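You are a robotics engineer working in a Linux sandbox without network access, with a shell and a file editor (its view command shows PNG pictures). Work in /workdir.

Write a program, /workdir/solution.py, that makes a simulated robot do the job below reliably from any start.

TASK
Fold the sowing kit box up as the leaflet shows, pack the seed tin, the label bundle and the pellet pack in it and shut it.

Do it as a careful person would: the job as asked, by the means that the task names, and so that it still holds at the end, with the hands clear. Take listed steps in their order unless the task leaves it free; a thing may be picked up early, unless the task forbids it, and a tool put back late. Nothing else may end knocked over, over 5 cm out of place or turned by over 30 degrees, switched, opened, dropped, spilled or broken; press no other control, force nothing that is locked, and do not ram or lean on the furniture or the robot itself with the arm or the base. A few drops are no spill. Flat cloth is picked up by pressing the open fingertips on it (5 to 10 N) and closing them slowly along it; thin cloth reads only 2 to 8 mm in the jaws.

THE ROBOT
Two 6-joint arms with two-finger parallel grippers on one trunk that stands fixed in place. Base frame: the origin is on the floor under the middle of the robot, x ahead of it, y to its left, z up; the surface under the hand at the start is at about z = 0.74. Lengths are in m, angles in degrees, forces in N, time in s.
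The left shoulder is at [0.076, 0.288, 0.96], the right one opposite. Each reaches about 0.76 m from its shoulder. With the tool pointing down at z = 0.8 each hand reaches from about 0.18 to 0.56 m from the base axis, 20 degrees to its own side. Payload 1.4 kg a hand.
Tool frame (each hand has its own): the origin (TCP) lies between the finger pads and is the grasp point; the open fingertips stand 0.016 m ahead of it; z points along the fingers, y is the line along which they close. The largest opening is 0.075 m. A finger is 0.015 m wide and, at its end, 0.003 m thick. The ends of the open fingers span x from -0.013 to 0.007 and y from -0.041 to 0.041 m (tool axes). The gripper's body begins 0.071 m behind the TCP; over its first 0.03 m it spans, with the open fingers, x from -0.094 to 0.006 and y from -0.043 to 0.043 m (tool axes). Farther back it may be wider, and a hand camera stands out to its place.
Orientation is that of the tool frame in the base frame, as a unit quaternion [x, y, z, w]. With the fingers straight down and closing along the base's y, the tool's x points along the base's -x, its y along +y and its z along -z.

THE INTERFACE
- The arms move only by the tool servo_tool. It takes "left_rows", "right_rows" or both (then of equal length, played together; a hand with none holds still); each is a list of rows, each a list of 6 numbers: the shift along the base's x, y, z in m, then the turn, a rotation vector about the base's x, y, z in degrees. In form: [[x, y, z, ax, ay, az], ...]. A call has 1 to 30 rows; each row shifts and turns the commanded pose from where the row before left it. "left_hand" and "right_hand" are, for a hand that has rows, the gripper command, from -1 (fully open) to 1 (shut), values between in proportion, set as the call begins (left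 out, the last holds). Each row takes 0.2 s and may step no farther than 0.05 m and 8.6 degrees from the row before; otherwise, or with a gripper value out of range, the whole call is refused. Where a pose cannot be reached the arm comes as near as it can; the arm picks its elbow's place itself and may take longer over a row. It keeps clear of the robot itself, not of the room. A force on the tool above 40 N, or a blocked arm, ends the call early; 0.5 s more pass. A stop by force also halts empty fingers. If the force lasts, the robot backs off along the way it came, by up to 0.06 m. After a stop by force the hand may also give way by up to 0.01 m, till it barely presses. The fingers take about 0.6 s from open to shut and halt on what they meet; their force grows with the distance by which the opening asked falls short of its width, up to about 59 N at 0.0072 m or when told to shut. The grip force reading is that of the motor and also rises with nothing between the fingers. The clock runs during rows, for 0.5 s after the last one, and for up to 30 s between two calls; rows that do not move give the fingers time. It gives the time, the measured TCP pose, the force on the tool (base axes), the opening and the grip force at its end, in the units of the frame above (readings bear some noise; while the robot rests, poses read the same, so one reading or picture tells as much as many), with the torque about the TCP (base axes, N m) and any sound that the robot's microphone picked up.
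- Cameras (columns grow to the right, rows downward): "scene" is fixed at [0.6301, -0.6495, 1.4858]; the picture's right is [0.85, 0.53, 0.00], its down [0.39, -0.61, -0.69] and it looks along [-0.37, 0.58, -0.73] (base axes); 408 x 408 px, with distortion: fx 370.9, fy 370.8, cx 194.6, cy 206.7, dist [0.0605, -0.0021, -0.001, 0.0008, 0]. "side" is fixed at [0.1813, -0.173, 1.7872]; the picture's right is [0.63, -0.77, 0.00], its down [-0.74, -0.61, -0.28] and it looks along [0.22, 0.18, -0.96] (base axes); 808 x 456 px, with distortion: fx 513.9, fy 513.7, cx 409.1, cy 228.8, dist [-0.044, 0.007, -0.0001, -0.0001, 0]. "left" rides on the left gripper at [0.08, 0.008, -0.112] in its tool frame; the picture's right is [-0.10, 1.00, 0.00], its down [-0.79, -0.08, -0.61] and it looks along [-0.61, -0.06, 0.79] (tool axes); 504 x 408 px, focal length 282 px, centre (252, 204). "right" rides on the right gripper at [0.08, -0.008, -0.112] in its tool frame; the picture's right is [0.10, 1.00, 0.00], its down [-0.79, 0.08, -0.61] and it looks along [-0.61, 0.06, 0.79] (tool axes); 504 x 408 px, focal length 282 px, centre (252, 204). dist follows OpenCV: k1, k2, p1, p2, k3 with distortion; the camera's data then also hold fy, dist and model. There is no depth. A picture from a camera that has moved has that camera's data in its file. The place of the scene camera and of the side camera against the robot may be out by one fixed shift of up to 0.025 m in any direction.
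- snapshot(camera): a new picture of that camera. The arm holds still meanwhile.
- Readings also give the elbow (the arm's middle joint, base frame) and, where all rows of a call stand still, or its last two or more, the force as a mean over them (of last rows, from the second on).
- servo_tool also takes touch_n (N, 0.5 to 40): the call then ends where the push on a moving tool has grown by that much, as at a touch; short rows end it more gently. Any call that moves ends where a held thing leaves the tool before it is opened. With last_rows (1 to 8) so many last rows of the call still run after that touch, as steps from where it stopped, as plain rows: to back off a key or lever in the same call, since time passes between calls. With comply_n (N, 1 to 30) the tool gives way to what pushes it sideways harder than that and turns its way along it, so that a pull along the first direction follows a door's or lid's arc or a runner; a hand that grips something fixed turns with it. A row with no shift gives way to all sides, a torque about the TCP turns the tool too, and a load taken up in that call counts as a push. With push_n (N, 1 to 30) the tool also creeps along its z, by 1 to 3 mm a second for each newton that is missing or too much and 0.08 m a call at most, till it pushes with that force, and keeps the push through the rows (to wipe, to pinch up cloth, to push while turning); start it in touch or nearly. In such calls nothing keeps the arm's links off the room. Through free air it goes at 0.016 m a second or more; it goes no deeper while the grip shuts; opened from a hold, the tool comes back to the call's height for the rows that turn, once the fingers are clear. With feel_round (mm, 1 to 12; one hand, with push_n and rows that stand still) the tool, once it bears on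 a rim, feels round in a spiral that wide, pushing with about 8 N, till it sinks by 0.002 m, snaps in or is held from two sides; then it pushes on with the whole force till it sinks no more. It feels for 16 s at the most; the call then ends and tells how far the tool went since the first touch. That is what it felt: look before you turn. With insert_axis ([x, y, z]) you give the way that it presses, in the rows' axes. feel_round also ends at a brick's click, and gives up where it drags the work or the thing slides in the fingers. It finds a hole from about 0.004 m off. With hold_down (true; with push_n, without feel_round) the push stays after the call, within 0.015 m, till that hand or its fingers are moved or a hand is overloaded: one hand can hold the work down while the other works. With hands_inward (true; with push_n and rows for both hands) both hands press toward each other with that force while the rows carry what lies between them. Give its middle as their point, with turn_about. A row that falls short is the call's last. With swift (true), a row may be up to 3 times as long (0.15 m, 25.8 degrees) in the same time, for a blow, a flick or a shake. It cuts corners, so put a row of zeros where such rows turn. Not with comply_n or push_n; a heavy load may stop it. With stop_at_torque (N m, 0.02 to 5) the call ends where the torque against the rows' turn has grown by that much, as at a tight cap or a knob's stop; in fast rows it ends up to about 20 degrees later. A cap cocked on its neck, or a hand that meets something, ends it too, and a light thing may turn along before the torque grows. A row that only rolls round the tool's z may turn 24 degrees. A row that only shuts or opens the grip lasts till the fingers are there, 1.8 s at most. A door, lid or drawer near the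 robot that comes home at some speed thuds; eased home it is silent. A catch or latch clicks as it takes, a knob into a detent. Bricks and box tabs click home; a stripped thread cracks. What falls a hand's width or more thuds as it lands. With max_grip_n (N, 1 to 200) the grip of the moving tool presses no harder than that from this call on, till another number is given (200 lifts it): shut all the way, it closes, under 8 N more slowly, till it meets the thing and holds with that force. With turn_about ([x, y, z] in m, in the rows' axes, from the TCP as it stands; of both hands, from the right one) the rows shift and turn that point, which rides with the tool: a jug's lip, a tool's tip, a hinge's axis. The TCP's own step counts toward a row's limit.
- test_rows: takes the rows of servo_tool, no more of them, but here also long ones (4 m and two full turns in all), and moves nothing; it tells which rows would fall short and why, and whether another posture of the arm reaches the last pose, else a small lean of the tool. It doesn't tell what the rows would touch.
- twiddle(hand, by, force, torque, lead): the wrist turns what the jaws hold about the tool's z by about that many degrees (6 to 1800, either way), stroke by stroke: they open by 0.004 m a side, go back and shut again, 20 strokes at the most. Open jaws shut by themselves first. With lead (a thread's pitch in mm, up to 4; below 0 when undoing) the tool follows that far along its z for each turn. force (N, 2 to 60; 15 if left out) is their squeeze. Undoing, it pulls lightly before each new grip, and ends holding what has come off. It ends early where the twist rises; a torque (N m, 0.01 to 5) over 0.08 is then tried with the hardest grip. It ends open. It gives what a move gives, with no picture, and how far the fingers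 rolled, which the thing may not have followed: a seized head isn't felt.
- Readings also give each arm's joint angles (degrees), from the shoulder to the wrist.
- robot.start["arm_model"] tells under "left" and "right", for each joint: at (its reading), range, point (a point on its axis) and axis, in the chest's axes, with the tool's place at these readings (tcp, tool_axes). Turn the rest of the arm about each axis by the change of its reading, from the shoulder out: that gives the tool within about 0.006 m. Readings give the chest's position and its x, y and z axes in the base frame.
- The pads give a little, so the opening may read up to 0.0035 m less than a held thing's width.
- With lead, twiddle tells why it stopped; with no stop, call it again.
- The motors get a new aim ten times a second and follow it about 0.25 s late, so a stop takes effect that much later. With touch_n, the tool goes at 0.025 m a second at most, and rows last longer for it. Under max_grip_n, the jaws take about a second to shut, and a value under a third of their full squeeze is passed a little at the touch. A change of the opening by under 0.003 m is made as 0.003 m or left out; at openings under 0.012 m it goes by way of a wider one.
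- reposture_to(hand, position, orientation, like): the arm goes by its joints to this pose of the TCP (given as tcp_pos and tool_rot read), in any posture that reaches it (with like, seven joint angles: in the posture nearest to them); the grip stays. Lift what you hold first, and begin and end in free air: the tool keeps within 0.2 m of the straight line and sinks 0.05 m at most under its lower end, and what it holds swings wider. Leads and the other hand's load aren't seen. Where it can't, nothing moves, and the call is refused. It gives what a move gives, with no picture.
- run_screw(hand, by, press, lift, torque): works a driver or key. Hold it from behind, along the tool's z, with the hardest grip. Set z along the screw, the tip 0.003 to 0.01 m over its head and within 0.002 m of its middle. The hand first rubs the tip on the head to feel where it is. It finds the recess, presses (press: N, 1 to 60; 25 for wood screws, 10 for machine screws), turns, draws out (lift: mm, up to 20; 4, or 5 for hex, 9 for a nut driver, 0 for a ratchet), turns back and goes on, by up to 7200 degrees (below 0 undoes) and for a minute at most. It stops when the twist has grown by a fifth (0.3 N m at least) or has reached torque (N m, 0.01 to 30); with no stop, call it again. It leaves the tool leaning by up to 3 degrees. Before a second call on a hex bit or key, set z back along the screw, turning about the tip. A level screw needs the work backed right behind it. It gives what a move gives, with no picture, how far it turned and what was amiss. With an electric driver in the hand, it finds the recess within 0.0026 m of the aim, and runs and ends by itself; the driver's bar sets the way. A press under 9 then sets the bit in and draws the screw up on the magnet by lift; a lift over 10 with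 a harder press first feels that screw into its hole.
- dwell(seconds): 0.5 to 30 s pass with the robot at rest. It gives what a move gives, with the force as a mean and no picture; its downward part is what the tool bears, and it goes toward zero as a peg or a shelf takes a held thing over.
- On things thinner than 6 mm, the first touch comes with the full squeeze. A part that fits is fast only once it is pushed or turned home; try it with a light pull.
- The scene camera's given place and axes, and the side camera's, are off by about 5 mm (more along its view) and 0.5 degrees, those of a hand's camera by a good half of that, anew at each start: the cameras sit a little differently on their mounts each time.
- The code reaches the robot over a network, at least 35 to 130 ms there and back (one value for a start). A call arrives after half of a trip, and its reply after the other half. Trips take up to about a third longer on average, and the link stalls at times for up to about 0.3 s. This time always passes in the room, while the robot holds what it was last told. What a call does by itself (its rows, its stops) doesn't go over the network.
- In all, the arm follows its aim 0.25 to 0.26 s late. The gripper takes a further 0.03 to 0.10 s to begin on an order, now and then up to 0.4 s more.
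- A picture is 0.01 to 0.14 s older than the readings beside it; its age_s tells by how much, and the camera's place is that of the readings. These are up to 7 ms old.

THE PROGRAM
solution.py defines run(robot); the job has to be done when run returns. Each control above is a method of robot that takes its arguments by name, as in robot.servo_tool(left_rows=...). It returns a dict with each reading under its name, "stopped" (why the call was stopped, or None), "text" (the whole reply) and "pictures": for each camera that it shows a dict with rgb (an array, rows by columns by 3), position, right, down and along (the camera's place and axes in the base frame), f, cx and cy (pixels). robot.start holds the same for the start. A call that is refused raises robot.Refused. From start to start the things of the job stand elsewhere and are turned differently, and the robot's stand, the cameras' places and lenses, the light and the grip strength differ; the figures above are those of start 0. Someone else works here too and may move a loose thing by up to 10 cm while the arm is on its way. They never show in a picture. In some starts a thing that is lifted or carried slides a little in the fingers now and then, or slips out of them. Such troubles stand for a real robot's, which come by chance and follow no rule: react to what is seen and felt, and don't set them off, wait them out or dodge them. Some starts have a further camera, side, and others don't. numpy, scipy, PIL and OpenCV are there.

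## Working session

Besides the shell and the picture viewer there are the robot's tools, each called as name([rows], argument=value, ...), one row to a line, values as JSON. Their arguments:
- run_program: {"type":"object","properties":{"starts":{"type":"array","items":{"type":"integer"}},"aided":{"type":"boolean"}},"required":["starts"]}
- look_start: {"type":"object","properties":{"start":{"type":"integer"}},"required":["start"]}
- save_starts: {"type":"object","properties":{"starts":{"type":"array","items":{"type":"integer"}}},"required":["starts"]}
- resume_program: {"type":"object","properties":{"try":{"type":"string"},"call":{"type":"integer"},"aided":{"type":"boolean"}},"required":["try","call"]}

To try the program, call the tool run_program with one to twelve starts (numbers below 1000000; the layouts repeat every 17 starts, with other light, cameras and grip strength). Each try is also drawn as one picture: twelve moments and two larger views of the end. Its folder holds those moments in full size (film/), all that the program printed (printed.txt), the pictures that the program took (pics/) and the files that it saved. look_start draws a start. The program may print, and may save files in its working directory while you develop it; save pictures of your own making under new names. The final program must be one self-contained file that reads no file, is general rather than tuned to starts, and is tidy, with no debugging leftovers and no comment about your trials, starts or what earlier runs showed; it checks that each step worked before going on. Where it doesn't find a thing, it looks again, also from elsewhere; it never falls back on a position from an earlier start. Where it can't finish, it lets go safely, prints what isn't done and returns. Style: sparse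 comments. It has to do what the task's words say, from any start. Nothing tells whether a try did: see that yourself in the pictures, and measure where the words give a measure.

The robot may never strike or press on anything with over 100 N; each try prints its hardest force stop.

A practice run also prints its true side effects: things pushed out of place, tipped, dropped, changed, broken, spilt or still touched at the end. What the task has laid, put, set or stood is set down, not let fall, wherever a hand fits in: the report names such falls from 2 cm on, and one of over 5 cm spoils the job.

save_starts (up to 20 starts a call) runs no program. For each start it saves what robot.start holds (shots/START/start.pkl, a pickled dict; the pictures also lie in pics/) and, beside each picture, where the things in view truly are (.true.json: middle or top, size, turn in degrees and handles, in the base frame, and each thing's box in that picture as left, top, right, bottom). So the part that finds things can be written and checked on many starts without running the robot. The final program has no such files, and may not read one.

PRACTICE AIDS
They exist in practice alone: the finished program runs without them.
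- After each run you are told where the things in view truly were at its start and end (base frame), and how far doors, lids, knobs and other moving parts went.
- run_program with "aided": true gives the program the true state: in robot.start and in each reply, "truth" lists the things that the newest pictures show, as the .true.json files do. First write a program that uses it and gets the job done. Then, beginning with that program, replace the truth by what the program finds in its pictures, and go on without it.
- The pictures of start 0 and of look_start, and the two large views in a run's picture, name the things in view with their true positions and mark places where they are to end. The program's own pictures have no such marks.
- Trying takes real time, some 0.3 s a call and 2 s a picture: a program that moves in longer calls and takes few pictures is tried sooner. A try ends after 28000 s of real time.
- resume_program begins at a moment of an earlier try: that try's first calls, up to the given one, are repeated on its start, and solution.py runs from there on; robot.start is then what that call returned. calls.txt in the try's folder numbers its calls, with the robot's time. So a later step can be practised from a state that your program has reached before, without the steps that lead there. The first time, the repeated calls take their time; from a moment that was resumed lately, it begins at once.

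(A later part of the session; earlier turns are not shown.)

```bash
cd /workdir && ./seg 091_start72 122 136 | cut -c1-150; ./seg 091_start72 188 205 | cut -c1-150; ./seg 091_start69 124 140 | cut -c1-150; cat dev/lifts.py
```

```text
#123 R[-110 6 61] w64 f[0 0 0]
#124 R[-110 6 13] w64 f[0 -1 0]
#125 R[-110 6 11] w64 f[0 0 -1]
#126 R[-113 3 4] w64 f[0 0 -4]
#127 R[-116 3 0] w64 f[1 -1 -20]
  askew 0.1
#128 R[-105 5 5] w55 f[0 0 0]  box 405 -30 0.9 stopped in row 4 (right hand): the force on the tool passed its limit at 40 N (the readings are from af
TROUBLE stopped in row 4 (right hand): the force on the tool passed its limit at 40 N (the readings are from after the stop); the commanded pose is no
#129 L[-35 410 241] w0 f[1 -1 -1]
#130 R[-104 5 3] w55 f[0 0 -3]
#131 R[-112 -11 96] w55 f[2 1 0]
#132 R[-48 -348 234] w55 f[1 0 1]
#133 R[-127 -143 207] w0 f[1 0 0]
#135 L[-121 143 213] w0 f[0 0 0]
LOOK #136 t279 cpu0.9 box 406 -30 0.6 err 0.6 -0.2 -0.3  bundle[8 0]0
STEP lift the left side 2
lift left side right 1 14 42 [-78.5 -0.0 3.0]
#189 L[-57 420 239] w0 f[0 0 -1]
#190 R[-108 35 66] w64 f[0 0 -1]
#191 R[-107 35 13] w64 f[0 -1 -1]
#192 R[-108 36 11] w64 f[1 0 -1]
#193 R[-109 35 11] w64 f[0 0 0]
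#194 R[-112 33 3] w64 f[0 1 -4]
#195 R[-115 32 1] w64 f[-1 -1 -17]
  askew 0.6
#196 R[-109 33 1] w46 f[0 -1 -18]  box 412 -39 -0.1
  closed 46.2 12 asked 43.8
#197 R[-109 33 1] w46 f[1 -1 -18]
  shut 45.6 9 askew 0.3
#198 R[-82 35 1] w0 f[-2 -1 -16]  box 409 -39 0.0
  rolled 0.0 40
#199 R[-88 39 9] w4 f[1 1 -1]
#200 R[-111 39 28] w64 f[-2 -1 -3]
#201 R[-118 39 73] w64 f[-2 -2 0]
#202 R[-123 -143 217] w0 f[0 1 0]
#204 L[-127 143 216] w0 f[0 0 0]
LOOK #205 t405 cpu1.0 box 409 -40 -0.3 err 0.3 -0.9 -0.3 LS=0(+2) bundle[8 0]0
STEP lift the left side 6
lift left side left -1 -14 42 [-78.5 30.0 3.0]
#125 R[-34 -340 247] w0 f[1 0 0]
#126 L[-116 25 64] w64 f[0 0 0]
#127 L[-113 23 9] w64 f[0 -2 -1]
#128 L[-114 24 4] w64 f[1 2 -5]
#129 L[-118 24 1] w63 f[-2 0 -19]
  askew 0.8
#130 L[-110 25 1] w45 f[-1 1 -20]  box 382 -43 2.1
  closed 44.6 4 asked 43.8
#131 L[-112 24 1] w42 f[1 0 -19]
  shut 41.9 10 askew 0.5
#132 L[-88 24 2] w0 f[-2 -1 -16]  box 380 -43 2.2
  rolled 0.0 38
#133 L[-92 25 9] w4 f[-3 2 -4]  box 378 -44 2.2
#134 L[-115 25 29] w63 f[0 1 -3]  box 377 -43 2.1
#135 L[-121 27 72] w64 f[-1 3 1]
#136 L[-116 139 216] w0 f[-1 0 -1]
#138 R[-128 -147 218] w0 f[0 1 0]
LOOK #139 t294 cpu1.0 box 377 -45 2.2 err -0.5 -2.3 0.1  bundle[-6 2]0 t pack[6 -2]0
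STEP lift the left side 2
lift left side left -1 -7 42 [-78.5 30.0 3.0]
#140 R[-25 -341 245] w0 f[0 -1 0]
import glob,re,sys
rows=[]
for p in sys.argv[1:]:
  for d in sorted(glob.glob(f'/workdir/runs/{p}*')):
    L=open(d+'/out.txt').read().split('\n')
    if any(re.search(r'CALIB.* err \S+ 1\d\d',l) for l in L): continue
    for i,l in enumerate(L):
        m=re.match(r'lift (.*?) (left|right) (-?1) (-?\d+) (\d+) ',l)
        if not m: continue
        name=m[1];ask=[];o={}
        for k in L[i+1:]:
            if k.startswith('  askew'): ask.append(k.split()[1])
            if k.startswith('  closed'): o['c']=k.split()[1]
            if k.startswith('  shut'): o['s']=k.split()[1];o['a']=k.split()[-1] if 'askew' in k else ''
            if k.startswith('  rolled'): o['r']=k.split()[1]
            if k.startswith('LOOK'):
                s=''.join(w[0] for w in name.split()).upper();a=re.search(rf' {s}=(-?\d+)',k);o['ang']=a[1] if a else '0';break
        rows.append((name,m[2],m[3],f"{d.split('/')[-1].replace('_start',':'):7s} lean{m[4]:>3} top{m[5]} ask {','.join(ask):14s} c{o.get('c')} s{o.get('s')} a{o.get('a')} r{o.get('r')} -> {o.get('ang')}"))
last=None
for r in sorted(rows):
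    if r[:3]!=last: print(*r[:3]);last=r[:3]
    print('   ',r[3])
```

```bash
cd /workdir && cat src/c_arms.py src/i_look.py
```

```text
class Trouble(Exception):
    pass


class OutOfReach(Trouble):
    pass


class Arms:
    """Both arms, moved along paths of joint readings."""

    def __init__(self, robot):
        self.robot = robot
        self.reading = robot.start
        MEASURED.update(NOMINAL)
        self.aim = {h: self.read(h) for h in HANDS}
        self.adrift = dict.fromkeys(HANDS, 0)
        self.fleeing, self.clicks = False, 0

    def call(self, control, **arguments):
        try:
            reply = getattr(self.robot, control)(**arguments)
        except self.robot.Refused as refusal:
            raise Trouble(f'{control} was refused: {refusal}') from None
        self.clicks += str(reply.get('heard')).count('click')
        return reply

    def read(self, hand):
        return vec(*self.reading[hand + '_tcp_pos']), Rot.from_quat(self.reading[hand + '_tool_rot']).as_matrix()

    def width(self, hand):
        return self.reading[hand + '_width']

    def joints(self, hand):
        return ik(hand, *self.read(hand), NOMINAL)[0]

    def aimed(self, hand):
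        return ik(hand, *self.aim[hand], NOMINAL)[0]

    def pose(self, hand):
        return fk(hand, self.joints(hand))

    def point(self, hand, point):
        p, R = self.pose(hand)
        return p + R @ point

    def spheres(self, hand):
        return arm_spheres(hand, self.joints(hand), self.width(hand))

    def force(self, hand, point):
        """The force that the hand puts on what it touches, from how far the joints give."""
        q = self.joints(hand)
        weight = 1 / vec(0.5, 0.5, 0.5, 0.07, 0.07, 0.07)
        torque = STIFFNESS * np.radians(self.aimed(hand) - q)
        return np.linalg.lstsq(jacobian(hand, q, point) * weight[:, None], weight * torque, rcond=None)[0]

    def run(self, paths, widths=None, step=0.03, turn=6.0, carry=False, **options):
        """Plays the paths together. Card that slips from between the fingers is no reason to stop."""
        at = dict(self.aim)
        rows, knots = {h: [] for h in paths}, []
        for i in range(max(len(path) for path in paths.values())):
            moves = {}
            for h, path in paths.items():
                p, R = fk(h, path[min(i, len(path) - 1)], NOMINAL)
                moves[h] = np.r_[p - at[h][0], rotvec(R @ at[h][1].T)]
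                at[h] = p, R
            size = max(max(np.linalg.norm(m[:3]) / step, np.linalg.norm(m[3:]) / turn) for m in moves.values())
            n = max(int(np.ceil(size - 1e-6)), 1)
            knots += [i] * n
            for h, m in moves.items():
                rows[h] += [(m / n).tolist()] * n
        grips = {h + '_hand': float(np.clip(1 - 2 * w / WIDE, -1, 1)) for h, w in (widths or {}).items()}
        for first in range(0, len(knots), 30):
            self.reading = self.call('servo_tool', **{h + '_rows': r[first:first + 30] for h, r in rows.items()}, **grips, **options)
            stop = self.reading['stopped']
            if stop:
                done = knots[first + int((re.findall(r'row (\d+)', stop) or [1])[0]) - 1]
                rest = {h: paths[h][min(done, len(paths[h]) - 1):] if h in paths else [self.aimed(h)] for h in HANDS}
                self.aim, self.adrift = {h: self.read(h) for h in HANDS}, dict.fromkeys(HANDS, 0)
                if carry or 'left the tool' not in stop:
                    raise Trouble(stop)
                return self.run(rest, widths, step, turn, **options)
            for h in paths:
                short = ''.join(str(v) for k, v in self.reading.items() if k.startswith(h + ' hand out'))
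                self.adrift[h] += sum(float(m) + float(d) / 500 for m, d in re.findall(r'by ([\d.]+) m and ([\d.]+) deg', short))
        self.aim = at
        if max(self.adrift[h] for h in paths) > 0.015 and not self.fleeing:
            raise Trouble('an arm fell short of its way')

    def rehome(self, hand, q):
        """Goes to a posture by an absolute order, after which the aim is known exactly again."""
        p, R = fk(hand, q, NOMINAL)
        self.reading = self.call('reposture_to', hand=hand, position=p.tolist(), orientation=Rot.from_matrix(R).as_quat().tolist())
        self.aim[hand], self.adrift[hand] = self.read(hand) if self.reading['stopped'] else (p, R), 0

    def move(self, hand, path, width=None, **options):
        self.run({hand: np.atleast_2d(path)}, None if width is None else {hand: width}, **options)

    def jaws(self, hand, width, force=200, wait=4):
        """Opens or shuts the jaws where the hand is and waits till they rest."""
        self.move(hand, [self.aimed(hand)] * wait, width, max_grip_n=force)
        for _ in range(5):
            before = self.width(hand)
            self.move(hand, [self.aimed(hand)])
            if abs(self.width(hand) - before) < 0.0007:
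                break
        return self.width(hand)

    def settle(self, hand, where, R, point, tolerance=0.0012, lead=0, **options):
        """Brings a point of the tool to a place in free air and returns the aim's lead."""
        for _ in range(5):
            self.move(hand, solve(hand, where + lead, R, point), step=0.015, **options)
            error = where - self.point(hand, point)
            if np.linalg.norm(error * (1, 1, 0.4)) < tolerance:
                break
            lead = lead + 0.6 * error
        return lead


def solve(hand, where, R, point, force=None):
    """Joint angles that put a point of the tool somewhere, and press there with a force."""
    q = ik(hand, where - apply(R, point), R)[0]
    return q if force is None else q + np.degrees(apply(jacobian(hand, q, point), force) / STIFFNESS)


def most_press(hand, q, point):
    """The hardest push down that keeps the aim near enough to the tool for the arm not to count as blocked."""
    J = jacobian(hand, q, point)
    return 0.085 / np.linalg.norm((J * (J[..., 2] / STIFFNESS)[..., None]).sum(-2), axis=-1)


def pressing(hand, where, R, point, press, push=0):
    q = solve(hand, where, R, point)
    J = jacobian(hand, q, point)
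    give = apply(J, push - np.minimum(press, most_press(hand, q, point))[..., None] * EZ) / STIFFNESS
    return q + np.degrees(give) / np.maximum(np.linalg.norm((J * give[..., None]).sum(-2), axis=-1, keepdims=True) / 0.087, 1)

    def view(self, hand, target, azimuth, elevation, distance, heading=0, width=0):
        """Takes a picture of a place from about this direction."""
        swing, rise, share, spin = grid((0, -15, 15, -30, 30), (0, -8, 8, 16), (1, 0.9, 0.8, 0.7), range(-45, 46, 15))
        frame = leaning(azimuth + swing, 90 - elevation - rise, heading + spin)
        R = frame @ rot(EY, 21)
        q, margin = ik(hand, target - frame[..., 2] * (distance * share)[:, None] - R @ self.eyes.mounts[hand][0], R)
        cost = 0.15 * np.abs(swing) + 0.4 * np.abs(rise) + 40 * (1 - share) + 0.1 * np.abs(spin)
        keywords = dict(width=WIDE, slabs=self.box.slabs(), tip=-0.1)
        q = self.choose([(c, hand, a[None], m + 8 * (m > 6), keywords, a) for c, a, m in zip(cost, q, margin)], 'a viewpoint')
        self.travel(hand, q, width, rest=2)
        return self.eyes.take(hand)

    def note_items(self, views, names=SIZES, leeway=0.0):
        """Notes where things are seen, unless that is about where they were, and forgets those whose place shows bare."""

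        def allowed(place):
            return self.on_table(place) > -0.04 and self.leaflet.gap(np.r_[place, 0][None]) > 0

        for name in names:
            seen = self.eyes.spot(views, name, self.box, allowed)
            if seen:
                if name not in self.items or np.linalg.norm(seen.place - self.items[name].place) >= leeway:
                    self.items[name] = seen
            elif name in self.items:
                top, packed = self.items[name].points()[16:], self.packed(name)
                top = (top + top.mean(0)) / 2
                shown = [sample((v.brown if packed else v.bare).astype('f4'), v.project(top)) * ~blocked(self.box, v.place, top) for v in views]
                if np.mean(shown, axis=1).max() > 0.8:
                    del self.items[name]

    def survey(self):
        """Finds the blank, the errors of arms and cameras, the table, the leaflet and the things."""
        eyes, views = self.eyes, []
        for hand in HANDS:
            self.park(OTHER[hand])
            y = 0.04 + 0.2 * SIDE[hand]
            first = View(hand, self.arms.robot.start['pictures'][hand], eyes.mounts[hand], WIDE, np.zeros(2, 'f4'))
            views += [self.view(hand, vec(0.44, y, TABLE), 180, 65, 0.45, 0, WIDE), self.view(hand, vec(0.56, y, TABLE), 180, 55, 0.52, 0, WIDE)]
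            eyes.sight_fingers(views[-2:] + [first])
            views += [self.view(hand, vec(0.4, y + d, TABLE), 180, 82, 0.4, heading) for d, heading in ((0.08, 80), (-0.08, -80))]
        for view in views:
            eyes.place(view)
        self.box = eyes.locate(views[::4] + views[2::4], self.box, (0.16, 0.3), 180, 0.02)
        self.park('left')
        views.append(self.view('right', self.box.world(vec(0, 0.02, 0)), -110, 55, 0.42, 45))
        reverse = Box(*self.box.world(vec(0, 0.13, 0))[:2], wrap(self.box.yaw + 180))
        self.box = eyes.calibrate(views[:4] + views[:3:-1], [self.box, reverse])
        self.table = find_table(views, self.box)
        self.leaflet = find_leaflet(views) or self.leaflet
        self.note_items(views)
        self.home = self.homes()[0]

    def homes(self):
        """Poses in which both hands get at all of the box, and no flap ends just at the table's edge."""
        yaw, y = (0, -0.04) if abs(self.box.yaw) < 90 else (180, 0.06)
        xs = np.arange(0.1, 0.45, 0.002)
        near = xs[np.argmax(self.on_table(np.c_[xs, 0 * xs + y]) > 0)]
        x = max(near + 0.154, 0.385) if near < 0.264 else max(near + 0.1, 0.372)
        return [Box(x + dx, y + dy, yaw + turn) for dx, dy, turn in ((0, 0, 0), (0, 0.03, 0), (-0.012, -0.02, 0), (0, 0, 10), (0, 0, -10))]

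    def calibrate(self):
        """Refines the errors of arms and cameras where the work is done."""
        views = []
        for hand in HANDS:
            self.park(OTHER[hand])
            middle = self.box.world(vec(0, 0.06, 0)) + 0.08 * SIDE[hand] * EY
            for azimuth, elevation, distance, heading in ((180, 70, 0.38, 0), (100, 55, 0.3, -70), (-110, 65, 0.3, 70), (150, 80, 0.27, 0)):
                views.append(self.view(hand, middle, SIDE[hand] * azimuth, elevation, distance, SIDE[hand] * heading))
        self.box, self.calibrated = self.eyes.calibrate(views, [self.box]), True

    def look(self, changed=(), loose=()):
        """Finds the box, these creases and the things anew."""
        self.let_go()
        self.taken = None
        names = list(changed) + list(loose) or list(PANELS)
        corners = np.vstack([self.box.corners(n) for c in names for n in family(c)])
        target = (corners.min(0) + corners.max(0)) / 2
        views = []
        for hand in sorted(HANDS, key=lambda h: self.arms.pose(h)[0][2]):
            views.append(self.view(hand, target, 125 * SIDE[hand], 52, 0.4))
        self.relocate(self.eyes.track(views, self.box, list(changed), list(loose)))
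        if self.box.angles['front wall'] > 80:
            self.box = self.box.bent(ROLLED)
        else:
            self.arms.clicks = 0
        wall, lid = self.box.angles['back wall'], self.box.angles['lid']
        if wall > SPRUNG_BACK and wall + lid < 150:
            self.box = self.box.but(back_wall=SPRUNG_BACK, lid=wall + lid - SPRUNG_BACK)
        self.note_items(views, leeway=0.024)

    def search(self, name):
        """Looks all over the table for a thing."""
        for hand, x, y, heading in (('right', 0.5, -0.2, 0), ('right', 0.4, -0.25, 80), ('right', 0.62, -0.15, -40), ('right', 0.35, -0.1, -80),
                                    ('left', 0.45, 0.2, 0), ('left', 0.4, 0.35, 80), ('left', 0.55, 0.05, -60)):
            self.park(OTHER[hand])
            self.note_items([self.view(hand, vec(x, y, TABLE), 180, 90 - 70 * (x - 0.2), 0.45, heading)])
            if name in self.items:
                return
```

```bash
cd /workdir && python dev/lifts.py 089 091 | cut -c1-110
```

```text
inner wall left 1
    089:67  lean  7 top48 ask 0.3            c43.0 s42.4 a0.0 r41.3 -> 19
    091:84  lean  7 top48 ask 0.3            c43.0 s42.3 a0.5 r41.3 -> 19
inner wall right -1
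    089:51  lean -7 top48 ask 0.4            c42.7 s42.7 a0.4 r41.3 -> 19
    089:52  lean -7 top55 ask 0.4            c43.8 s43.8 a0.3 r42.2 -> 23
    089:55  lean -7 top48 ask 0.4            c44.5 s44.2 a0.4 r42.4 -> 18
    089:56  lean -7 top48 ask 0.4            c42.5 s41.2 a0.2 r40.9 -> 19
    089:57  lean -7 top48 ask 0.7            c43.7 s43.6 a0.7 r42.5 -> 19
    089:58  lean-14 top42 ask 1.0            c44.5 s44.1 a0.9 r42.1 -> 17
    089:59  lean -7 top48 ask 0.5            c43.3 s42.2 a0.4 r41.4 -> 19
    089:61  lean -7 top48 ask 0.7            c42.6 s42.2 a0.5 r41.3 -> 18
    089:62  lean -7 top48 ask 0.5            c43.1 s43.1 a0.5 r42.4 -> 18
    089:64  lean -7 top48 ask 0.9            c44.1 s44.1 a0.7 r42.2 -> 19
    089:65  lean -7 top48 ask 0.3            c44.5 s44.5 a0.3 r42.5 -> 18
    091:106 lean -7 top48 ask 0.2            c42.3 s41.7 a0.6 r41.1 -> 19
    091:77  lean -7 top48 ask 0.4            c43.0 s42.4 a0.3 r41.4 -> 19
    091:81  lean -7 top48 ask 0.7            c43.2 s41.5 a0.5 r41.2 -> 19
    091:85  lean -7 top48 ask 0.8            c43.5 s42.4 a0.6 r41.3 -> 20
    091:89  lean -7 top48 ask 0.1            c42.3 s40.3 a0.5 r40.3 -> 18
    091:90  lean  0 top48 ask 0.7            c43.0 s43.0 a0.4 r42.3 -> 18
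    091:94  lean -7 top48 ask 0.5            c43.2 s43.2 a0.8 r42.2 -> 19
    091:96  lean -7 top48 ask 0.4            c42.2 s41.9 a0.8 r41.3 -> 18
    091:99  lean -7 top48 ask 0.4            c44.0 s43.8 a0.1 r42.4 -> 18
left lid wing left -1
    089:51  lean  7 top42 ask 0.2            c37.0 s35.5 a-0.2 r35.3 -> 14
    089:52  lean  7 top42 ask 0.4            c38.0 s38.0 a0.5 r36.4 -> 17
    089:55  lean  7 top48 ask -0.2           c37.2 s37.2 a-0.4 r35.9 -> 21
    089:56  lean  0 top42 ask 0.5            c37.2 s36.3 a0.2 r35.0 -> 17
    089:57  lean  7 top42 ask -3.1,-1.7,0.2  c38.2 s38.2 a1.2 r36.2 -> 20
    089:58  lean  0 top42 ask -2.2,-0.9      c36.5 s35.4 a-0.7 r0.0 -> 0
    089:58  lean  0 top42 ask 0.8            c38.4 s38.2 a-0.4 r36.3 -> 17
    089:58  lean -7 top42 ask -2.2,-0.7      c36.4 s35.4 a-0.2 r0.0 -> 0
    089:58  lean -7 top42 ask -2.3,-0.6      cNone sNone aNone rNone -> 0
    089:59  lean  0 top48 ask 0.2            c38.3 s38.2 a-0.2 r36.2 -> 21
    089:65  lean  7 top48 ask 0.3            c38.0 s38.0 a0.5 r36.0 -> 21
    091:106 lean  7 top48 ask -0.0           c36.3 s32.4 a0.5 r0.0 -> -0
    091:106 lean  7 top48 ask -0.0           c37.5 s37.2 a-0.2 r0.0 -> 6
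    091:106 lean  7 top48 ask 0.1            c37.5 s37.2 a-0.9 r32.4 -> 21
    091:77  lean -7 top42 ask 0.4            c37.8 s36.2 a0.3 r0.0 -> 0
    091:77  lean -7 top42 ask 0.6            c38.1 s37.6 a0.2 r36.5 -> 17
    091:85  lean  7 top42 ask 0.1            c37.8 s35.2 a-0.3 r35.0 -> 14
    091:89  lean  7 top48 ask 0.2            c36.3 s35.2 a0.6 r0.0 -> 0
    091:89  lean  7 top48 ask 0.4            c38.0 s38.0 a-0.2 r35.2 -> 22
    091:90  lean  0 top42 ask 0.2            c38.1 s38.1 a-0.2 r36.4 -> 17
    091:94  lean  0 top42 ask 0.3            c36.8 s36.4 a-0.4 r0.0 -> 0
    091:94  lean  0 top42 ask 0.6            c38.0 s36.4 a-0.5 r0.0 -> 0
    091:94  lean  0 top42 ask 0.7            c38.0 s34.4 a-0.8 r0.0 -> 0
    091:94  lean  7 top42 ask 0.7            cNone sNone aNone rNone -> 1
    091:94  lean  7 top42 ask 1.0            c35.8 s29.6 a-0.8 r26.8 -> 0
    091:94  lean -7 top42 ask 0.7            c37.2 s32.4 a-0.8 r0.0 -> 0
    091:96  lean -7 top42 ask -0.3           c36.5 s34.2 a-0.5 r0.0 -> -0
    091:99  lean  0 top48 ask -1.8,-1.1      c37.7 s35.5 a-0.6 r35.4 -> 20
left lid wing left 1
    089:61  lean-14 top42 ask -0.7           c38.1 s38.1 a-0.6 r36.2 -> 17
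    089:62  lean -7 top42 ask 0.6            c37.8 s37.8 a0.3 r36.3 -> 19
    089:64  lean-14 top42 ask -0.3           c38.4 s38.4 a0.3 r36.5 -> 18
    091:81  lean -7 top42 ask 0.1            c37.4 s37.1 a-0.9 r36.2 -> 14
    091:81  lean -7 top42 ask 0.2            c36.2 s35.1 a-0.4 r0.0 -> 0
    091:81  lean-14 top42 ask 0.3            c37.1 s35.4 a-0.0 r0.0 -> 0
    091:96  lean -7 top42 ask -0.0           c37.4 s33.6 a-0.5 r0.0 -> -0
    091:96  lean -7 top42 ask 0.9            c38.1 s38.1 a0.5 r35.8 -> 16
    091:96  lean-14 top42 ask 0.1            cNone sNone aNone rNone -> 0
left lid wing right -1
    089:67  lean  0 top48 ask -0.2           c36.6 s36.5 a0.1 r35.4 -> 20
    091:84  lean  0 top48 ask -0.5           cNone sNone aNone rNone -> 0
    091:84  lean  0 top48 ask -0.6           c37.6 s37.6 a-0.2 r36.0 -> 22
left side left -1
    091:69  lean -7 top42 ask 0.8            c44.6 s41.9 a0.5 r0.0 -> 0
    091:69  lean -7 top42 ask 1.0            c45.5 s40.9 a0.3 r0.0 -> 0
    091:69  lean-14 top42 ask 1.3,0.2        c44.6 s30.7 a-0.7 r23.1 -> -0
    091:72  lean-14 top42 ask -0.1           cNone sNone aNone rNone -> 0
    091:72  lean-14 top42 ask 0.2            c49.9 s48.1 a0.3 r0.0 -> 0
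left side left 1
    089:67  lean  0 top48 ask -0.3           c45.8 s45.8 a-0.1 r43.7 -> 20
    091:84  lean  0 top48 ask -0.2           c45.6 s44.5 a0.0 r43.5 -> 20
left side right 1
    089:51  lean  0 top42 ask 0.2            c45.1 s44.4 a-0.2 r43.7 -> 16
    089:52  lean  0 top42 ask 0.4            c46.0 s46.0 a0.4 r44.2 -> 17
    089:55  lean -7 top42 ask -0.1           c46.0 s46.0 a-0.6 r43.7 -> 17
    089:56  lean  0 top42 ask 0.2            c46.8 s46.8 a0.3 r43.4 -> 17
    089:57  lean -7 top42 ask -0.7           c46.3 s45.9 a-0.7 r43.4 -> 18
    089:58  lean  0 top42 ask -2.0,-0.7      c45.9 s45.1 a0.1 r44.7 -> 16
    089:58  lean  0 top42 ask -2.0,-1.0      c44.7 s38.6 a-0.6 r35.7 -> 0
    089:58  lean  7 top42 ask -2.4,-0.4      c44.2 s41.3 a-0.2 r0.0 -> 0
    089:59  lean  7 top42 ask 0.3            c45.5 s44.4 a0.3 r43.4 -> 15
    089:61  lean 21 top42 ask -0.3           c45.4 s45.4 a-0.5 r43.7 -> 16
    089:62  lean 14 top42 ask 0.3            c44.5 s43.5 a-0.5 r43.3 -> 16
    089:64  lean 14 top42 ask -0.0           c46.4 s46.4 a-0.1 r44.1 -> 18
    089:65  lean  7 top42 ask 0.5            c45.5 s45.5 a0.5 r43.5 -> 16
    091:106 lean -7 top42 ask -0.2           c45.3 s44.1 a-0.3 r43.8 -> 16
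    091:69  lean  7 top42 ask 0.4            c46.2 s44.6 a0.2 r7.3 -> 0
    091:72  lean 14 top42 ask 0.1            cNone sNone aNone rNone -> 0
    091:72  lean 14 top42 ask 0.5            cNone sNone aNone rNone -> 0
    091:72  lean 14 top42 ask 0.6            c46.2 s45.6 a0.3 r0.0 -> 0
    091:77  lean  7 top42 ask 0.4            c46.1 s44.6 a0.1 r43.5 -> 16
    091:81  lean 14 top42 ask -0.2           c46.4 s46.4 a-0.4 r43.8 -> 17
    091:85  lean  0 top42 ask 0.2            c46.1 s46.0 a0.2 r44.3 -> 17
    091:89  lean -7 top42 ask 0.0            c46.0 s43.0 a0.3 r43.0 -> 16
    091:90  lean  0 top42 ask 0.4            c45.5 s45.5 a0.4 r44.4 -> 17
    091:94  lean  7 top42 ask 0.4            c44.8 s44.4 a0.2 r43.6 -> 15
    091:96  lean 14 top42 ask 0.2            c45.4 s43.8 a-0.4 r43.8 -> 16
    091:99  lean  0 top42 ask 0.0            c45.8 s45.0 a0.0 r43.6 -> 16
lid flap left 1
    089:51  lean  0 top48 ask 0.2            c40.1 s40.1 a0.5 r36.2 -> 22
    089:52  lean  0 top48 ask 0.0            c39.8 s39.8 a0.2 r36.0 -> 21
    089:55  lean  0 top48 ask 0.0            c39.0 s39.0 a0.2 r36.4 -> 21
    089:56  lean  0 top48 ask 0.1            c40.0 s39.7 a-0.0 r36.3 -> 21
    089:57  lean  0 top48 ask 0.9            c41.2 s40.7 a0.0 r35.8 -> 22
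    089:58  lean  0 top48 ask 0.3            c39.8 s39.6 a-0.1 r35.9 -> 21
    089:59  lean  0 top48 ask 0.2            c39.8 s39.8 a0.5 r35.5 -> 21
    089:61  lean  0 top48 ask 0.1            c41.3 s40.2 a0.6 r35.8 -> 23
    089:62  lean  0 top48 ask 0.4            c39.9 s39.9 a0.2 r36.5 -> 22
    089:64  lean  7 top48 ask 0.3            c39.9 s39.9 a-0.1 r36.1 -> 21
    089:65  lean  0 top48 ask -0.2           c39.5 s39.3 a-0.5 r35.5 -> 21
    091:106 lean  0 top48 ask 0.2            c39.0 s38.4 a1.1 r36.3 -> 21
    091:77  lean  0 top48 ask 0.3            c40.2 s40.2 a1.0 r35.8 -> 22
    091:81  lean  7 top48 ask 0.2            c39.4 s39.4 a0.5 r35.7 -> 22
    091:85  lean  0 top48 ask 0.1            c40.9 s40.8 a0.5 r35.9 -> 21
    091:89  lean  0 top48 ask 0.1            c40.3 s39.6 a0.4 r35.7 -> 22
    091:90  lean  0 top48 ask 0.1            c40.3 s40.3 a0.5 r36.4 -> 21
    091:96  lean  0 top48 ask 0.1            c40.0 s40.0 a-0.3 r36.2 -> 22
    091:99  lean  0 top48 ask 0.8            c41.0 s41.0 a0.4 r36.2 -> 22
lid flap right -1
    089:67  lean  0 top48 ask 0.1            c39.0 s38.4 a-0.2 r36.2 -> 21
    091:84  lean  0 top48 ask 0.1            c40.6 s40.6 a0.3 r35.9 -> 22
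right lid wing left -1
    089:57  lean  0 top48 ask -1.6,-0.2      c37.8 s37.6 a0.4 r35.1 -> 22
    089:61  lean  0 top48 ask -0.6           c36.6 s36.5 a0.2 r0.0 -> 6
    089:61  lean  0 top48 ask -0.6           c37.6 s37.6 a0.2 r1.8 -> 7
    089:62  lean  0 top48 ask -0.8           c37.4 s37.4 a-0.0 r36.5 -> 22
    089:64  lean  0 top48 ask -1.1           c38.8 s38.8 a0.2 r35.3 -> 21
    091:81  lean  0 top48 ask -0.5           c37.7 s37.7 a0.7 r0.0 -> 7
    091:96  lean  0 top48 ask -0.5           c38.1 s38.1 a-0.1 r16.3 -> 19
    091:96  lean  0 top48 ask -0.7           c37.1 s37.1 a0.1 r0.0 -> 0
right lid wing left 1
    089:51  lean  0 top48 ask -0.4           c38.4 s38.4 a0.2 r35.5 -> 22
    089:52  lean  0 top48 ask -0.3           c38.4 s38.4 a0.4 r36.2 -> 22
    089:55  lean  0 top48 ask -0.4           c38.2 s38.0 a0.3 r36.4 -> 21
    089:56  lean  0 top48 ask -0.6           c38.7 s38.7 a0.2 r35.3 -> 21
    089:57  lean  0 top48 ask 2.0,0.4        c40.3 s36.4 a0.5 r0.0 -> 0
    089:58  lean  0 top48 ask -0.8           c38.0 s38.0 a0.0 r36.1 -> 21
    089:59  lean  0 top48 ask -0.3           c37.6 s37.1 a0.4 r36.2 -> 21
    089:61  lean  7 top48 ask 0.3            c37.9 s37.9 a1.2 r34.1 -> 26
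    089:62  lean  0 top48 ask 1.0            c38.0 s37.4 a1.9 r0.0 -> 5
    089:65  lean  0 top48 ask -0.5           c36.7 s36.5 a-0.2 r35.5 -> 21
    091:106 lean  0 top48 ask -0.7           c38.1 s38.1 a0.0 r34.8 -> 22
    091:77  lean  0 top48 ask -1.2           c37.6 s37.6 a-0.6 r10.9 -> 14
    091:81  lean  0 top48 ask -0.3           c37.7 s37.7 a0.5 r34.5 -> 29
    091:85  lean  0 top48 ask -0.3           c39.0 s38.9 a1.2 r36.0 -> 22
    091:89  lean  0 top48 ask -0.4           c38.2 s38.2 a-0.1 r36.3 -> 21
    091:90  lean  0 top48 ask -0.5           c37.4 s37.4 a0.3 r36.0 -> 22
    091:96  lean  0 top48 ask 0.6            c37.1 s37.1 a1.0 r33.3 -> 37
    091:99  lean  0 top48 ask 2.0,0.4        c38.3 s38.3 a1.1 r36.2 -> 22
right lid wing right 1
    089:67  lean -7 top48 ask -0.1           c38.1 s38.1 a0.2 r36.0 -> 21
    091:84  lean  0 top48 ask 0.1            c39.1 s39.1 a0.0 r36.0 -> 22
right side left -1
    089:67  lean  0 top42 ask 0.3            c45.6 s45.4 a0.2 r43.7 -> 18
    091:84  lean  0 top42 ask 0.1            c46.6 s46.2 a-0.0 r43.5 -> 16
right side right -1
    089:51  lean -7 top48 ask -0.2           c45.4 s45.4 a0.4 r43.2 -> 21
    089:52  lean -7 top48 ask -0.4           c46.4 s46.4 a0.3 r43.2 -> 21
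    089:55  lean  0 top48 ask -0.4           c45.5 s45.0 a0.4 r43.2 -> 21
    089:56  lean -7 top48 ask -0.4           c44.6 s44.3 a-0.4 r43.7 -> 20
    089:56  lean -7 top48 ask -0.6           c46.2 s45.9 a-0.1 r19.5 -> 5
    089:57  lean  0 top48 ask -0.4           c46.3 s46.3 a0.0 r43.4 -> 21
    089:58  lean  0 top48 ask 2.5,0.0        c45.4 s45.4 a0.7 r3.4 -> 0
    089:58  lean  0 top48 ask 2.6,0.3        c47.5 s47.5 a0.4 r20.5 -> 8
    089:58  lean  0 top55 ask 2.9,0.7        c46.7 s45.9 a0.5 r43.6 -> 31
    089:59  lean -7 top48 ask -0.3           c46.2 s46.1 a0.1 r43.1 -> 21
    089:65  lean -7 top48 ask -0.7           c44.7 s44.2 a-0.4 r43.7 -> 20
    091:106 lean  0 top48 ask -0.5           c45.6 s45.6 a-0.1 r43.8 -> 21
    091:77  lean -7 top48 ask -0.0           c45.9 s45.9 a0.7 r43.4 -> 21
    091:85  lean -7 top48 ask 0.0            c46.1 s46.0 a0.4 r43.6 -> 21
    091:89  lean  0 top48 ask -0.3           c45.3 s45.3 a0.2 r43.7 -> 20
    091:90  lean -7 top48 ask -0.4           c46.2 s46.2 a-0.0 r43.4 -> 20
    091:94  lean -7 top48 ask -0.3           c45.8 s45.8 a0.3 r42.8 -> 21
    091:99  lean -7 top48 ask -0.3           c46.1 s46.1 a0.7 r42.5 -> 20
right side right 1
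    089:61  lean  0 top55 ask -0.1           c47.0 s47.0 a0.5 r38.7 -> 29
    089:61  lean  0 top55 ask -0.2           c46.1 s45.1 a0.5 r10.6 -> 5
    089:62  lean  0 top55 ask -0.2           c45.2 s45.0 a0.7 r0.0 -> 23
    089:64  lean  0 top55 ask -0.4           c47.1 s47.1 a0.1 r11.0 -> 23
    091:81  lean  0 top55 ask -0.7           c46.7 s46.7 a0.1 r20.0 -> 12
    091:81  lean  0 top55 ask -0.8           c44.7 s44.4 a-0.6 r43.2 -> 30
    091:96  lean  0 top55 ask -0.4           c46.4 s46.1 a0.8 r31.7 -> 24
```

```bash
cd /workdir && grep -n "def find_table" -A48 src/d_eyes.py; grep -n "def on_table" -A8 src/*.py; grep -n "def rest_after" -A6 src/*.py; grep -n "STIFFNESS =" src/*.py; cat dev/rec.py | head -50
```

```text
420:def find_table(views, box):
421-    """Half-planes that bound the part of the table top that was seen."""
422-    cells, layers = plan_view(views)
423-    votes = sum(2.0 * table - seen for table, _, _, seen in layers)
424-    top = cv2.morphologyEx((votes > 0).astype('u1'), cv2.MORPH_OPEN, np.ones((5, 5)))
425-    top |= slab_gap(cells[..., None, :], box.slabs()) < 0.012
426-    _, labels, stats, _ = cv2.connectedComponentsWithStats(top)
427-    inside = (labels == 1 + np.argmax(stats[1:, 4])) & (votes > 0)
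428-    return ConvexHull(cells[inside][:, :2]).equations
429-
430-
431-def find_leaflet(views):
432-    """The leaflet's foot is the nearest long line along which the table gives way to white paper."""
433-    cells, layers = plan_view(views)
434-    foot = np.any([table[:-5] & table[1:-4] & ~table[2:-3] & white[4:-1] & white[5:] for table, _, white, _ in layers], axis=0)
435-    points, lines = cells[2:-3][foot], []
436-    for angle in np.arange(-40, 40.5, 1):
437-        across, along = (points @ rot(EZ, angle))[:, :2].T
438-        for offset in np.arange(0.35, 0.9, 0.003):
439-            on = np.unique(np.round(along[np.abs(across - offset) < 0.005] / 0.004)) * 0.004
440-            run = max(np.split(on, np.flatnonzero(np.diff(on) > 0.05) + 1), key=len)
441-            if len(run) > 30:
442-                ends = vec((offset, run[0], TABLE), (offset, max(run[-1], run[0] + LEAFLET_WIDTH), TABLE)) @ rot(EZ, angle).T
443-                lines.append((len(run), ends))
444-    if lines:
445-        nearest = min(ends[:, 0].mean() for _, ends in lines)
446-        return Leaflet(*max((line for line in lines if line[1][:, 0].mean() < nearest + 0.06), key=lambda line: line[0])[1])
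src/h_items.py:162:    def on_table(self, points):
src/h_items.py-163-        """How far inside the table's edge each point lies."""
src/h_items.py-164-        return -(points[..., :2] @ self.table[:, :2].T + self.table[:, 2]).max(-1)
src/h_items.py-165-
src/h_items.py-166-    def in_the_way(self, item):
src/h_items.py-167-        return cdist(item.points()[:, :2], self.workspace(self.home if self.calibrated else self.box)[:, :2]).min() < 0.012
src/h_items.py-168-
src/h_items.py-169-    def put_aside(self, name):
src/h_items.py-170-        item, workspace, goals = self.items[name], self.workspace(self.box)[:, :2], []
src/b_box.py:130:def rest_after(angle):
src/b_box.py-131-    return float(np.clip(0.62 * (angle - 18), 0, 95))
src/b_box.py-132-
src/b_box.py-133-
src/b_box.py-134-def reach_of(name):
src/b_box.py-135-    _, crease, out, outline = PANELS[name]
src/b_box.py-136-    return ((outline - crease[:2]) @ out[:2]).max()
src/a_kin.py:23:STIFFNESS = np.array([80.0, 80.0, 80.0, 10.0, 10.0, 10.0])
import sys;sys.path.insert(0,'/workdir/dev')
from plan import *
import cv2,json
def records(run):
    f=open(glob.glob(f'/workdir/runs/{run}*/rec.pkl')[0],'rb');out=[]
    try:
        while True: out.append(pickle.load(f))
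    except EOFError: return out
def job_of(d,run=None):
    class R: start=pickle.load(open('/workdir/shots/0/start.pkl','rb'))
    j=Job(R());restore(j,d);return j
def views_of(r,j):
    V=[]
    for h,p,w in r['shots']:
        p=dict(p);p['rgb']=cv2.imdecode(np.frombuffer(p['rgb'],'u1'),1)
        v=View(h,p,j.eyes.mounts[h],w,j.eyes.tints.get(h));j.eyes.tints[h]=v.tint;j.eyes.place(v);V.append(v)
    return V
def true_box(r):
    s=Spy.__new__(Spy);s.truth=r['truth'];s.fresh={k:r['truth'][k] for k in r['seen']};return s.box()
def draw(v,box=None,items=(),k=1):
    im=cv2.resize(np.clip(v.rgb,0,255).astype('u1'),None,fx=k,fy=k,interpolation=cv2.INTER_CUBIC)
    if box:
        p,uv,n,o,outer,_=v.edges(box,PANELS)
        for a,b in zip(uv,outer): cv2.circle(im,tuple((a*k*16-8).astype(int)),12,(255,0,0) if b else (0,255,0),-1,cv2.LINE_AA,4)
    for i in items:
        for sh in (1,0.22)[:1+('bundle' in i.name)]: cv2.polylines(im,[cv2.convexHull((v.project(i.points(sh))*k*16-8).astype('i4'))],True,(255,0,255),1,cv2.LINE_AA,4)
    return im
def save(ims,cols=3,name='m'):
    ims=list(ims);ims+=[0*ims[0]]*(-len(ims)%cols)
    cv2.imwrite(f'/workdir/pics/{name}.png',np.vstack([np.hstack(ims[i:i+cols]) for i in range(0,len(ims),cols)])[...,::-1])
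```

```bash
cd /workdir && n=$(grep -n "STEP lift the left lid wing 1" runs/091_start94/out.txt | cut -d: -f1); tail -n +$n runs/091_start94/out.txt | grep -vE "w0 f.*[^=]$|^lift" | cut -c1-120 | head -70
```

```text
STEP lift the left lid wing 1
#543 L[-103 210 62] w56 f[1 -1 -0] 
#544 L[-103 209 10] w56 f[0 -1 -0] 
#545 L[-103 210 10] w56 f[-0 0 -1] 
#546 L[-102 211 10] w56 f[-0 1 0] 
#547 L[-106 212 2] w56 f[0 -0 -3] 
#548 L[-107 212 1] w56 f[-2 1 -18] 
  askew 0.3
#549 L[-98 212 1] w37 f[1 -1 -17]  box 387 -51 3.2
  closed 36.8 5 asked 35.7
#550 L[-98 212 1] w36 f[-0 -0 -20] 
  shut 36.4 14 askew -0.4
  rolled 0.0 11
#552 L[-82 212 8] w4 f[0 -2 -5]  box 386 -52 3.8
#553 L[-100 212 25] w56 f[-2 -1 -3]  box 385 -52 4.0
#554 L[-104 209 73] w56 f[-1 1 0]  box 385 -52 3.9
LOOK #558 t1005 cpu1.2 box 387 -53 4.2 err 1.6 -0.7 0.2 FW=90 WT=80 IW=99 LS=92(-3) LFE=90 LBE=98 LLW=0(+3) RS=90?(+3) R
STEP lift the left lid wing 2
#560 L[-103 207 62] w56 f[0 -0 0]  box 385 -52 3.9
#561 L[-102 207 10] w56 f[-1 1 -1] 
#562 L[-103 207 9] w56 f[-1 1 1] 
#563 L[-103 209 9] w56 f[1 2 -0] 
#564 L[-106 211 1] w56 f[1 0 -5] 
#565 L[-107 210 1] w56 f[-3 -1 -20]  box 385 -52 4.0
  askew 0.6
#566 L[-98 210 1] w38 f[-1 -1 -20]  box 383 -51 4.8
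  closed 38.0 0 asked 35.6
#567 L[-98 211 1] w36 f[-1 -0 -19] 
  shut 36.4 8 askew -0.5
  rolled 0.0 0
#569 L[-82 207 8] w4 f[-2 -1 -2]  box 382 -52 5.1
#570 L[-102 206 25] w55 f[-0 -1 -2]  box 382 -52 5.2
#571 L[-105 203 72] w55 f[-2 1 1] 
LOOK #575 t1036 cpu1.2 box 383 -53 5.6 err 1.1 -1.2 0.3 FW=90 WT=80 IW=99 LS=92(-3) LFE=90 LBE=98 LLW=0(+4) RS=90?(+3) R
STEP slide the box within reach 4
tow right [2 13 -6] [-0.00 -0.00 1.00]
#577 R[-1 -71 93] w40 f[0 -1 -1] 
#578 R[0 -70 34] w40 f[-0 0 -0] 
#579 R[-0 -72 32] w40 f[-2 -0 1] 
#580 R[-0 -74 32] w40 f[-3 -0 -1] 
#581 R[0 -74 31] w9 f[-0 -1 -0] IW=100 box 381 -53 5.2
#582 R[-0 -74 31] w9 f[-1 -0 0]  box 381 -53 5.7
#583 R[-1 -74 31] w9 f[2 0 0]  box 385 -43 0.1
#584 R[-1 -72 31] w9 f[-0 0 -0]  box 385 -43 0.0
#585 R[-2 -73 31] w9 f[-0 0 -0]  box 385 -42 0.0
#586 R[-2 -72 31] w35 f[-0 -1 -0] IW=99
#587 R[-2 -72 31] w35 f[-0 -1 0] 
#588 R[-3 -73 88] w35 f[1 0 1] 
LOOK #592 t1063 cpu1.0 box 385 -44 0.1 err -0.4 -1.7 0.1 FW=90 WT=80 IW=99 LS=92(-3) LFE=90 LBE=98 LLW=0(+4) RS=90(+3) R
STEP lift the left lid wing 3
#594 L[-104 177 62] w55 f[0 -0 -0] 
#595 L[-104 176 10] w55 f[1 -0 -0] 
#596 L[-103 177 9] w55 f[-0 -0 0] 
#597 L[-104 178 9] w55 f[-0 0 0] 
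#598 L[-108 180 2] w55 f[-1 1 -4] 
#599 L[-110 180 1] w55 f[-4 -1 -20] 
  askew 0.7
#600 L[-102 180 1] w37 f[-0 0 -19]  box 382 -41 0.9
  closed 37.2 2 asked 35.6
#601 L[-100 181 1] w32 f[-1 -0 -20]  box 381 -41 1.0
  shut 32.4 6 askew -0.8
  rolled 0.0 8
#603 L[-86 180 8] w4 f[0 -2 -3]  box 380 -41 1.1
#604 L[-111 182 26] w55 f[1 -1 -3]  box 380 -41 1.8
#605 L[-117 178 72] w56 f[-0 0 1]  box 380 -41 1.3
LOOK #609 t1097 cpu1.3 box 381 -42 1.8 err 0.9 -0.7 0.6 FW=90 WT=80 IW=99 LS=92(-3) LFE=90 LBE=98 LLW=0(+4) RS=90?(+3) R
STEP lift the left lid wing 4
#611 L[-103 181 61] w56 f[1 -1 -1]  box 380 -41 1.3
#612 L[-103 180 8] w56 f[0 1 -1] 
#613 L[-105 184 6] w56 f[-0 1 -0] 
```

```bash
cd /workdir && cat src/g_lid.py | sed -n '/def lift_lid/,/def crease_flap/p'; n=$(grep -n "STEP lift the lid 1" runs/091_start84/out.txt | cut -d: -f1); tail -n +$n runs/091_start84/out.txt | cut -c1-150 | head -52; tail -n +$n runs/091_start84/out.txt | grep -E "^[a-z]" | cut -c1-170
```

```text
    def lift_lid(self, holds):
        """Carries the lid up by its flap, drawn taut, so that the back wall is creased and keeps it off the table."""
        arms, angles = self.arms, self.box.angles
        total = np.linspace(angles['back wall'] + angles['lid'], 63, 61)
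        states = [self.box.but(back_wall=0.85 * a, lid=0.15 * a) for a in total]
        places = self.on_panel(states, 'lid flap', 0 * total + 0.286)
        rolls, widths = np.minimum(angles['lid flap'] - 88 + total, 18), 0 * total + 0.003
        points, forces = np.tile(TIP * EZ, (61, 1)), rot(EX, total) @ vec(0, 1.5, 1) @ self.box.axes.T
        path = [a[::10] for a in (states, places, rolls, points, widths + 0.02, forces)]
        (hand, flip, lean), stance = self.pair(self.astride_works(EY, *path, ['lid', 'lid flap']), holds, path[0], 14, forces[30], 'the lid')
        say('lid', hand, flip, lean, 'hold', stance[0], fmt(self.box.local(stance[1]) * 1e3), fmt(-stance[2][:, 2] @ self.box.axes, 2))
        self.take_hold(stance)
        R, point = self.astride_tool(EY, rolls, points, flip, lean)
        self.travel(hand, solve(hand, places[0] - 0.07 * R[0][:, 2], R[0], point[0]), 0.03)
        arms.settle(hand, places[0], R[0], point[0], 0.003)
        arms.jaws(hand, 0, 14)
        at = self.follow(hand, places, R, point, forces, limit=9, stride=0.03)
        back = np.arange(at, min(at - 1, 13), -6)
        self.bear(hand, [solve(hand, places[k], R[k], point[k]) for k in back], np.zeros(3), step=0.025)
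        arms.jaws(hand, 0.04)
        k = back[-1]
        arms.move(hand, solve(hand, places[k] - 0.07 * R[k][:, 2], R[k], point[k]))
        self.box = self.box.but(back_wall=20, lid=2)

    def crease_flap(self, holds):
STEP lift the lid 1
lid right -1 -20 hold left [-0.0 -15.0 3.0] [-0.01 -0.26 0.97]
#658 R[26 450 237] w0 f[-0 1 -0] 
#659 L[-2 -7 79] w0 f[0 -0 -0] 
#660 L[-2 -7 17] w0 f[0 -1 -0] 
#661 L[0 -10 4] w0 f[0 -0 -3] 
#662 L[0 -12 2] w0 f[0 -1 -14] 
#663 R[17 310 72] w30 f[0 -0 -0] 
#664 R[-4 277 14] w30 f[-1 -1 0]  box 374 71 -177.9
#665 R[-4 278 14] w30 f[-0 -0 1] 
#666 R[-5 276 16] w3 f[0 -0 -1] LF=61
#667 R[-5 276 16] w3 f[0 0 0] 
#668 L[-0 -13 2] w0 f[0 -2 -13] R[-5 277 16] w3 f[-1 -0 -2] 
      err 0 0 [-1 2 2] slid [-1 -1 0] ff [0.0 1.5 1.0] felt [2.4 4.8 4.9]
#669 L[-1 -14 2] w0 f[-2 -4 -13] R[-6 272 48] w3 f[-1 2 2] L=4
      err 9 8 [-1 0 2] slid [-1 -2 0] ff [-0.0 1.3 1.2] felt [2.9 4.6 7.5]
#670 L[-1 -13 2] w0 f[-3 -1 -13] R[-5 272 48] w3 f[-0 1 1] 
      err 9 8 [-1 1 2] slid [-1 -2 0] ff [-0.0 1.3 1.2] felt [2.8 4.4 7.3]
#671 L[-1 -14 2] w0 f[-1 -3 -11] R[-5 272 48] w3 f[-1 0 1] 
      err 9 8 [-1 1 2] slid [-1 -2 0] ff [-0.0 1.3 1.2] felt [2.8 4.4 7.3]
#672 L[-0 -12 2] w0 f[-1 1 -11] R[-5 272 43] w3 f[0 1 1] 
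#673 R[-5 272 43] w40 f[-0 0 -1] L=0
#674 R[-5 272 43] w40 f[-1 0 1] 
#675 R[20 295 101] w40 f[-1 1 2]  box 374 71 -178.0
#676 L[2 -12 73] w0 f[1 0 -0] 
#677 L[61 44 269] w0 f[0 0 0]  box 374 71 -178.1
#679 R[88 311 241] w0 f[0 -0 0]  box 374 71 -178.0
LOOK #680 t1239 cpu4.6 box 373 74 -177.7 err -0.8 2.6 0.3 FW=90 WT=80 IW=99 BW=0(-3) L=-0(+2) LF=61(-2) LS=92?(+2) LFE=90? LBE=100 LLW=103 RS=92(-2) R
STEP lift the lid 2
lid right -1 -20 hold left [-0.0 -15.0 3.0] [0.18 -0.19 0.97]
#681 R[25 449 236] w0 f[-3 1 2] 
#682 L[-5 -12 80] w0 f[0 0 -0] 
#683 L[-4 -13 17] w0 f[-0 0 -1] 
#684 L[0 -18 4] w0 f[0 0 -1] 
#685 L[2 -18 2] w0 f[0 0 -12] 
#686 R[17 308 69] w30 f[-0 -0 -0] 
#687 R[-5 274 11] w30 f[-1 -1 -2]  box 374 71 -177.9
#688 R[-4 275 12] w30 f[-0 1 1] 
#689 R[-6 275 13] w3 f[1 1 -0] LF=60
#690 R[-6 275 13] w3 f[-0 -0 -0] 
#691 L[1 -19 2] w0 f[1 -1 -12] R[-6 275 13] w3 f[-3 -1 -4] 
      err 0 0 [0 1 3] slid [-1 -1 0] ff [-0.0 1.5 1.0] felt [2.6 5.0 5.2]
#692 L[0 -21 2] w0 f[-2 -4 -11] R[-7 269 44] w3 f[-2 0 1] L=4
      err 9 8 [-0 0 4] slid [-1 -2 0] ff [-0.0 1.3 1.2] felt [3.9 5.1 9.9]
#693 L[-0 -21 2] w0 f[-3 -3 -11] R[-7 269 44] w3 f[-1 -0 1] 
      err 9 8 [-1 0 4] slid [-2 -2 0] ff [-0.0 1.3 1.2] felt [3.7 4.8 9.5]
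#694 L[1 -19 2] w0 f[-0 -1 -11] R[-7 271 40] w3 f[-2 -0 -1] LF=61
#695 R[-6 270 39] w40 f[-1 -1 -0] L=0
#696 R[-6 270 39] w40 f[-0 1 -0] 
#697 R[19 293 98] w40 f[0 1 2] 
#698 L[3 -19 74] w0 f[-1 -1 2] 
#699 L[61 40 269] w0 f[-0 -0 -0] 
lid right -1 -20 hold left [-0.0 -15.0 3.0] [-0.01 -0.26 0.97]
lid right -1 -20 hold left [-0.0 -15.0 3.0] [0.18 -0.19 0.97]
lid right -1 -40 hold left [0.0 -15.0 3.0] [0.00 0.00 1.00]
lid right -1 -30 hold left [0.0 -15.0 3.0] [-0.01 -0.26 0.97]
lid right -1 -20 hold left [0.0 -15.0 3.0] [-0.01 -0.26 0.97]
lid right -1 -10 hold left [0.0 -15.0 3.0] [0.00 0.00 1.00]
```

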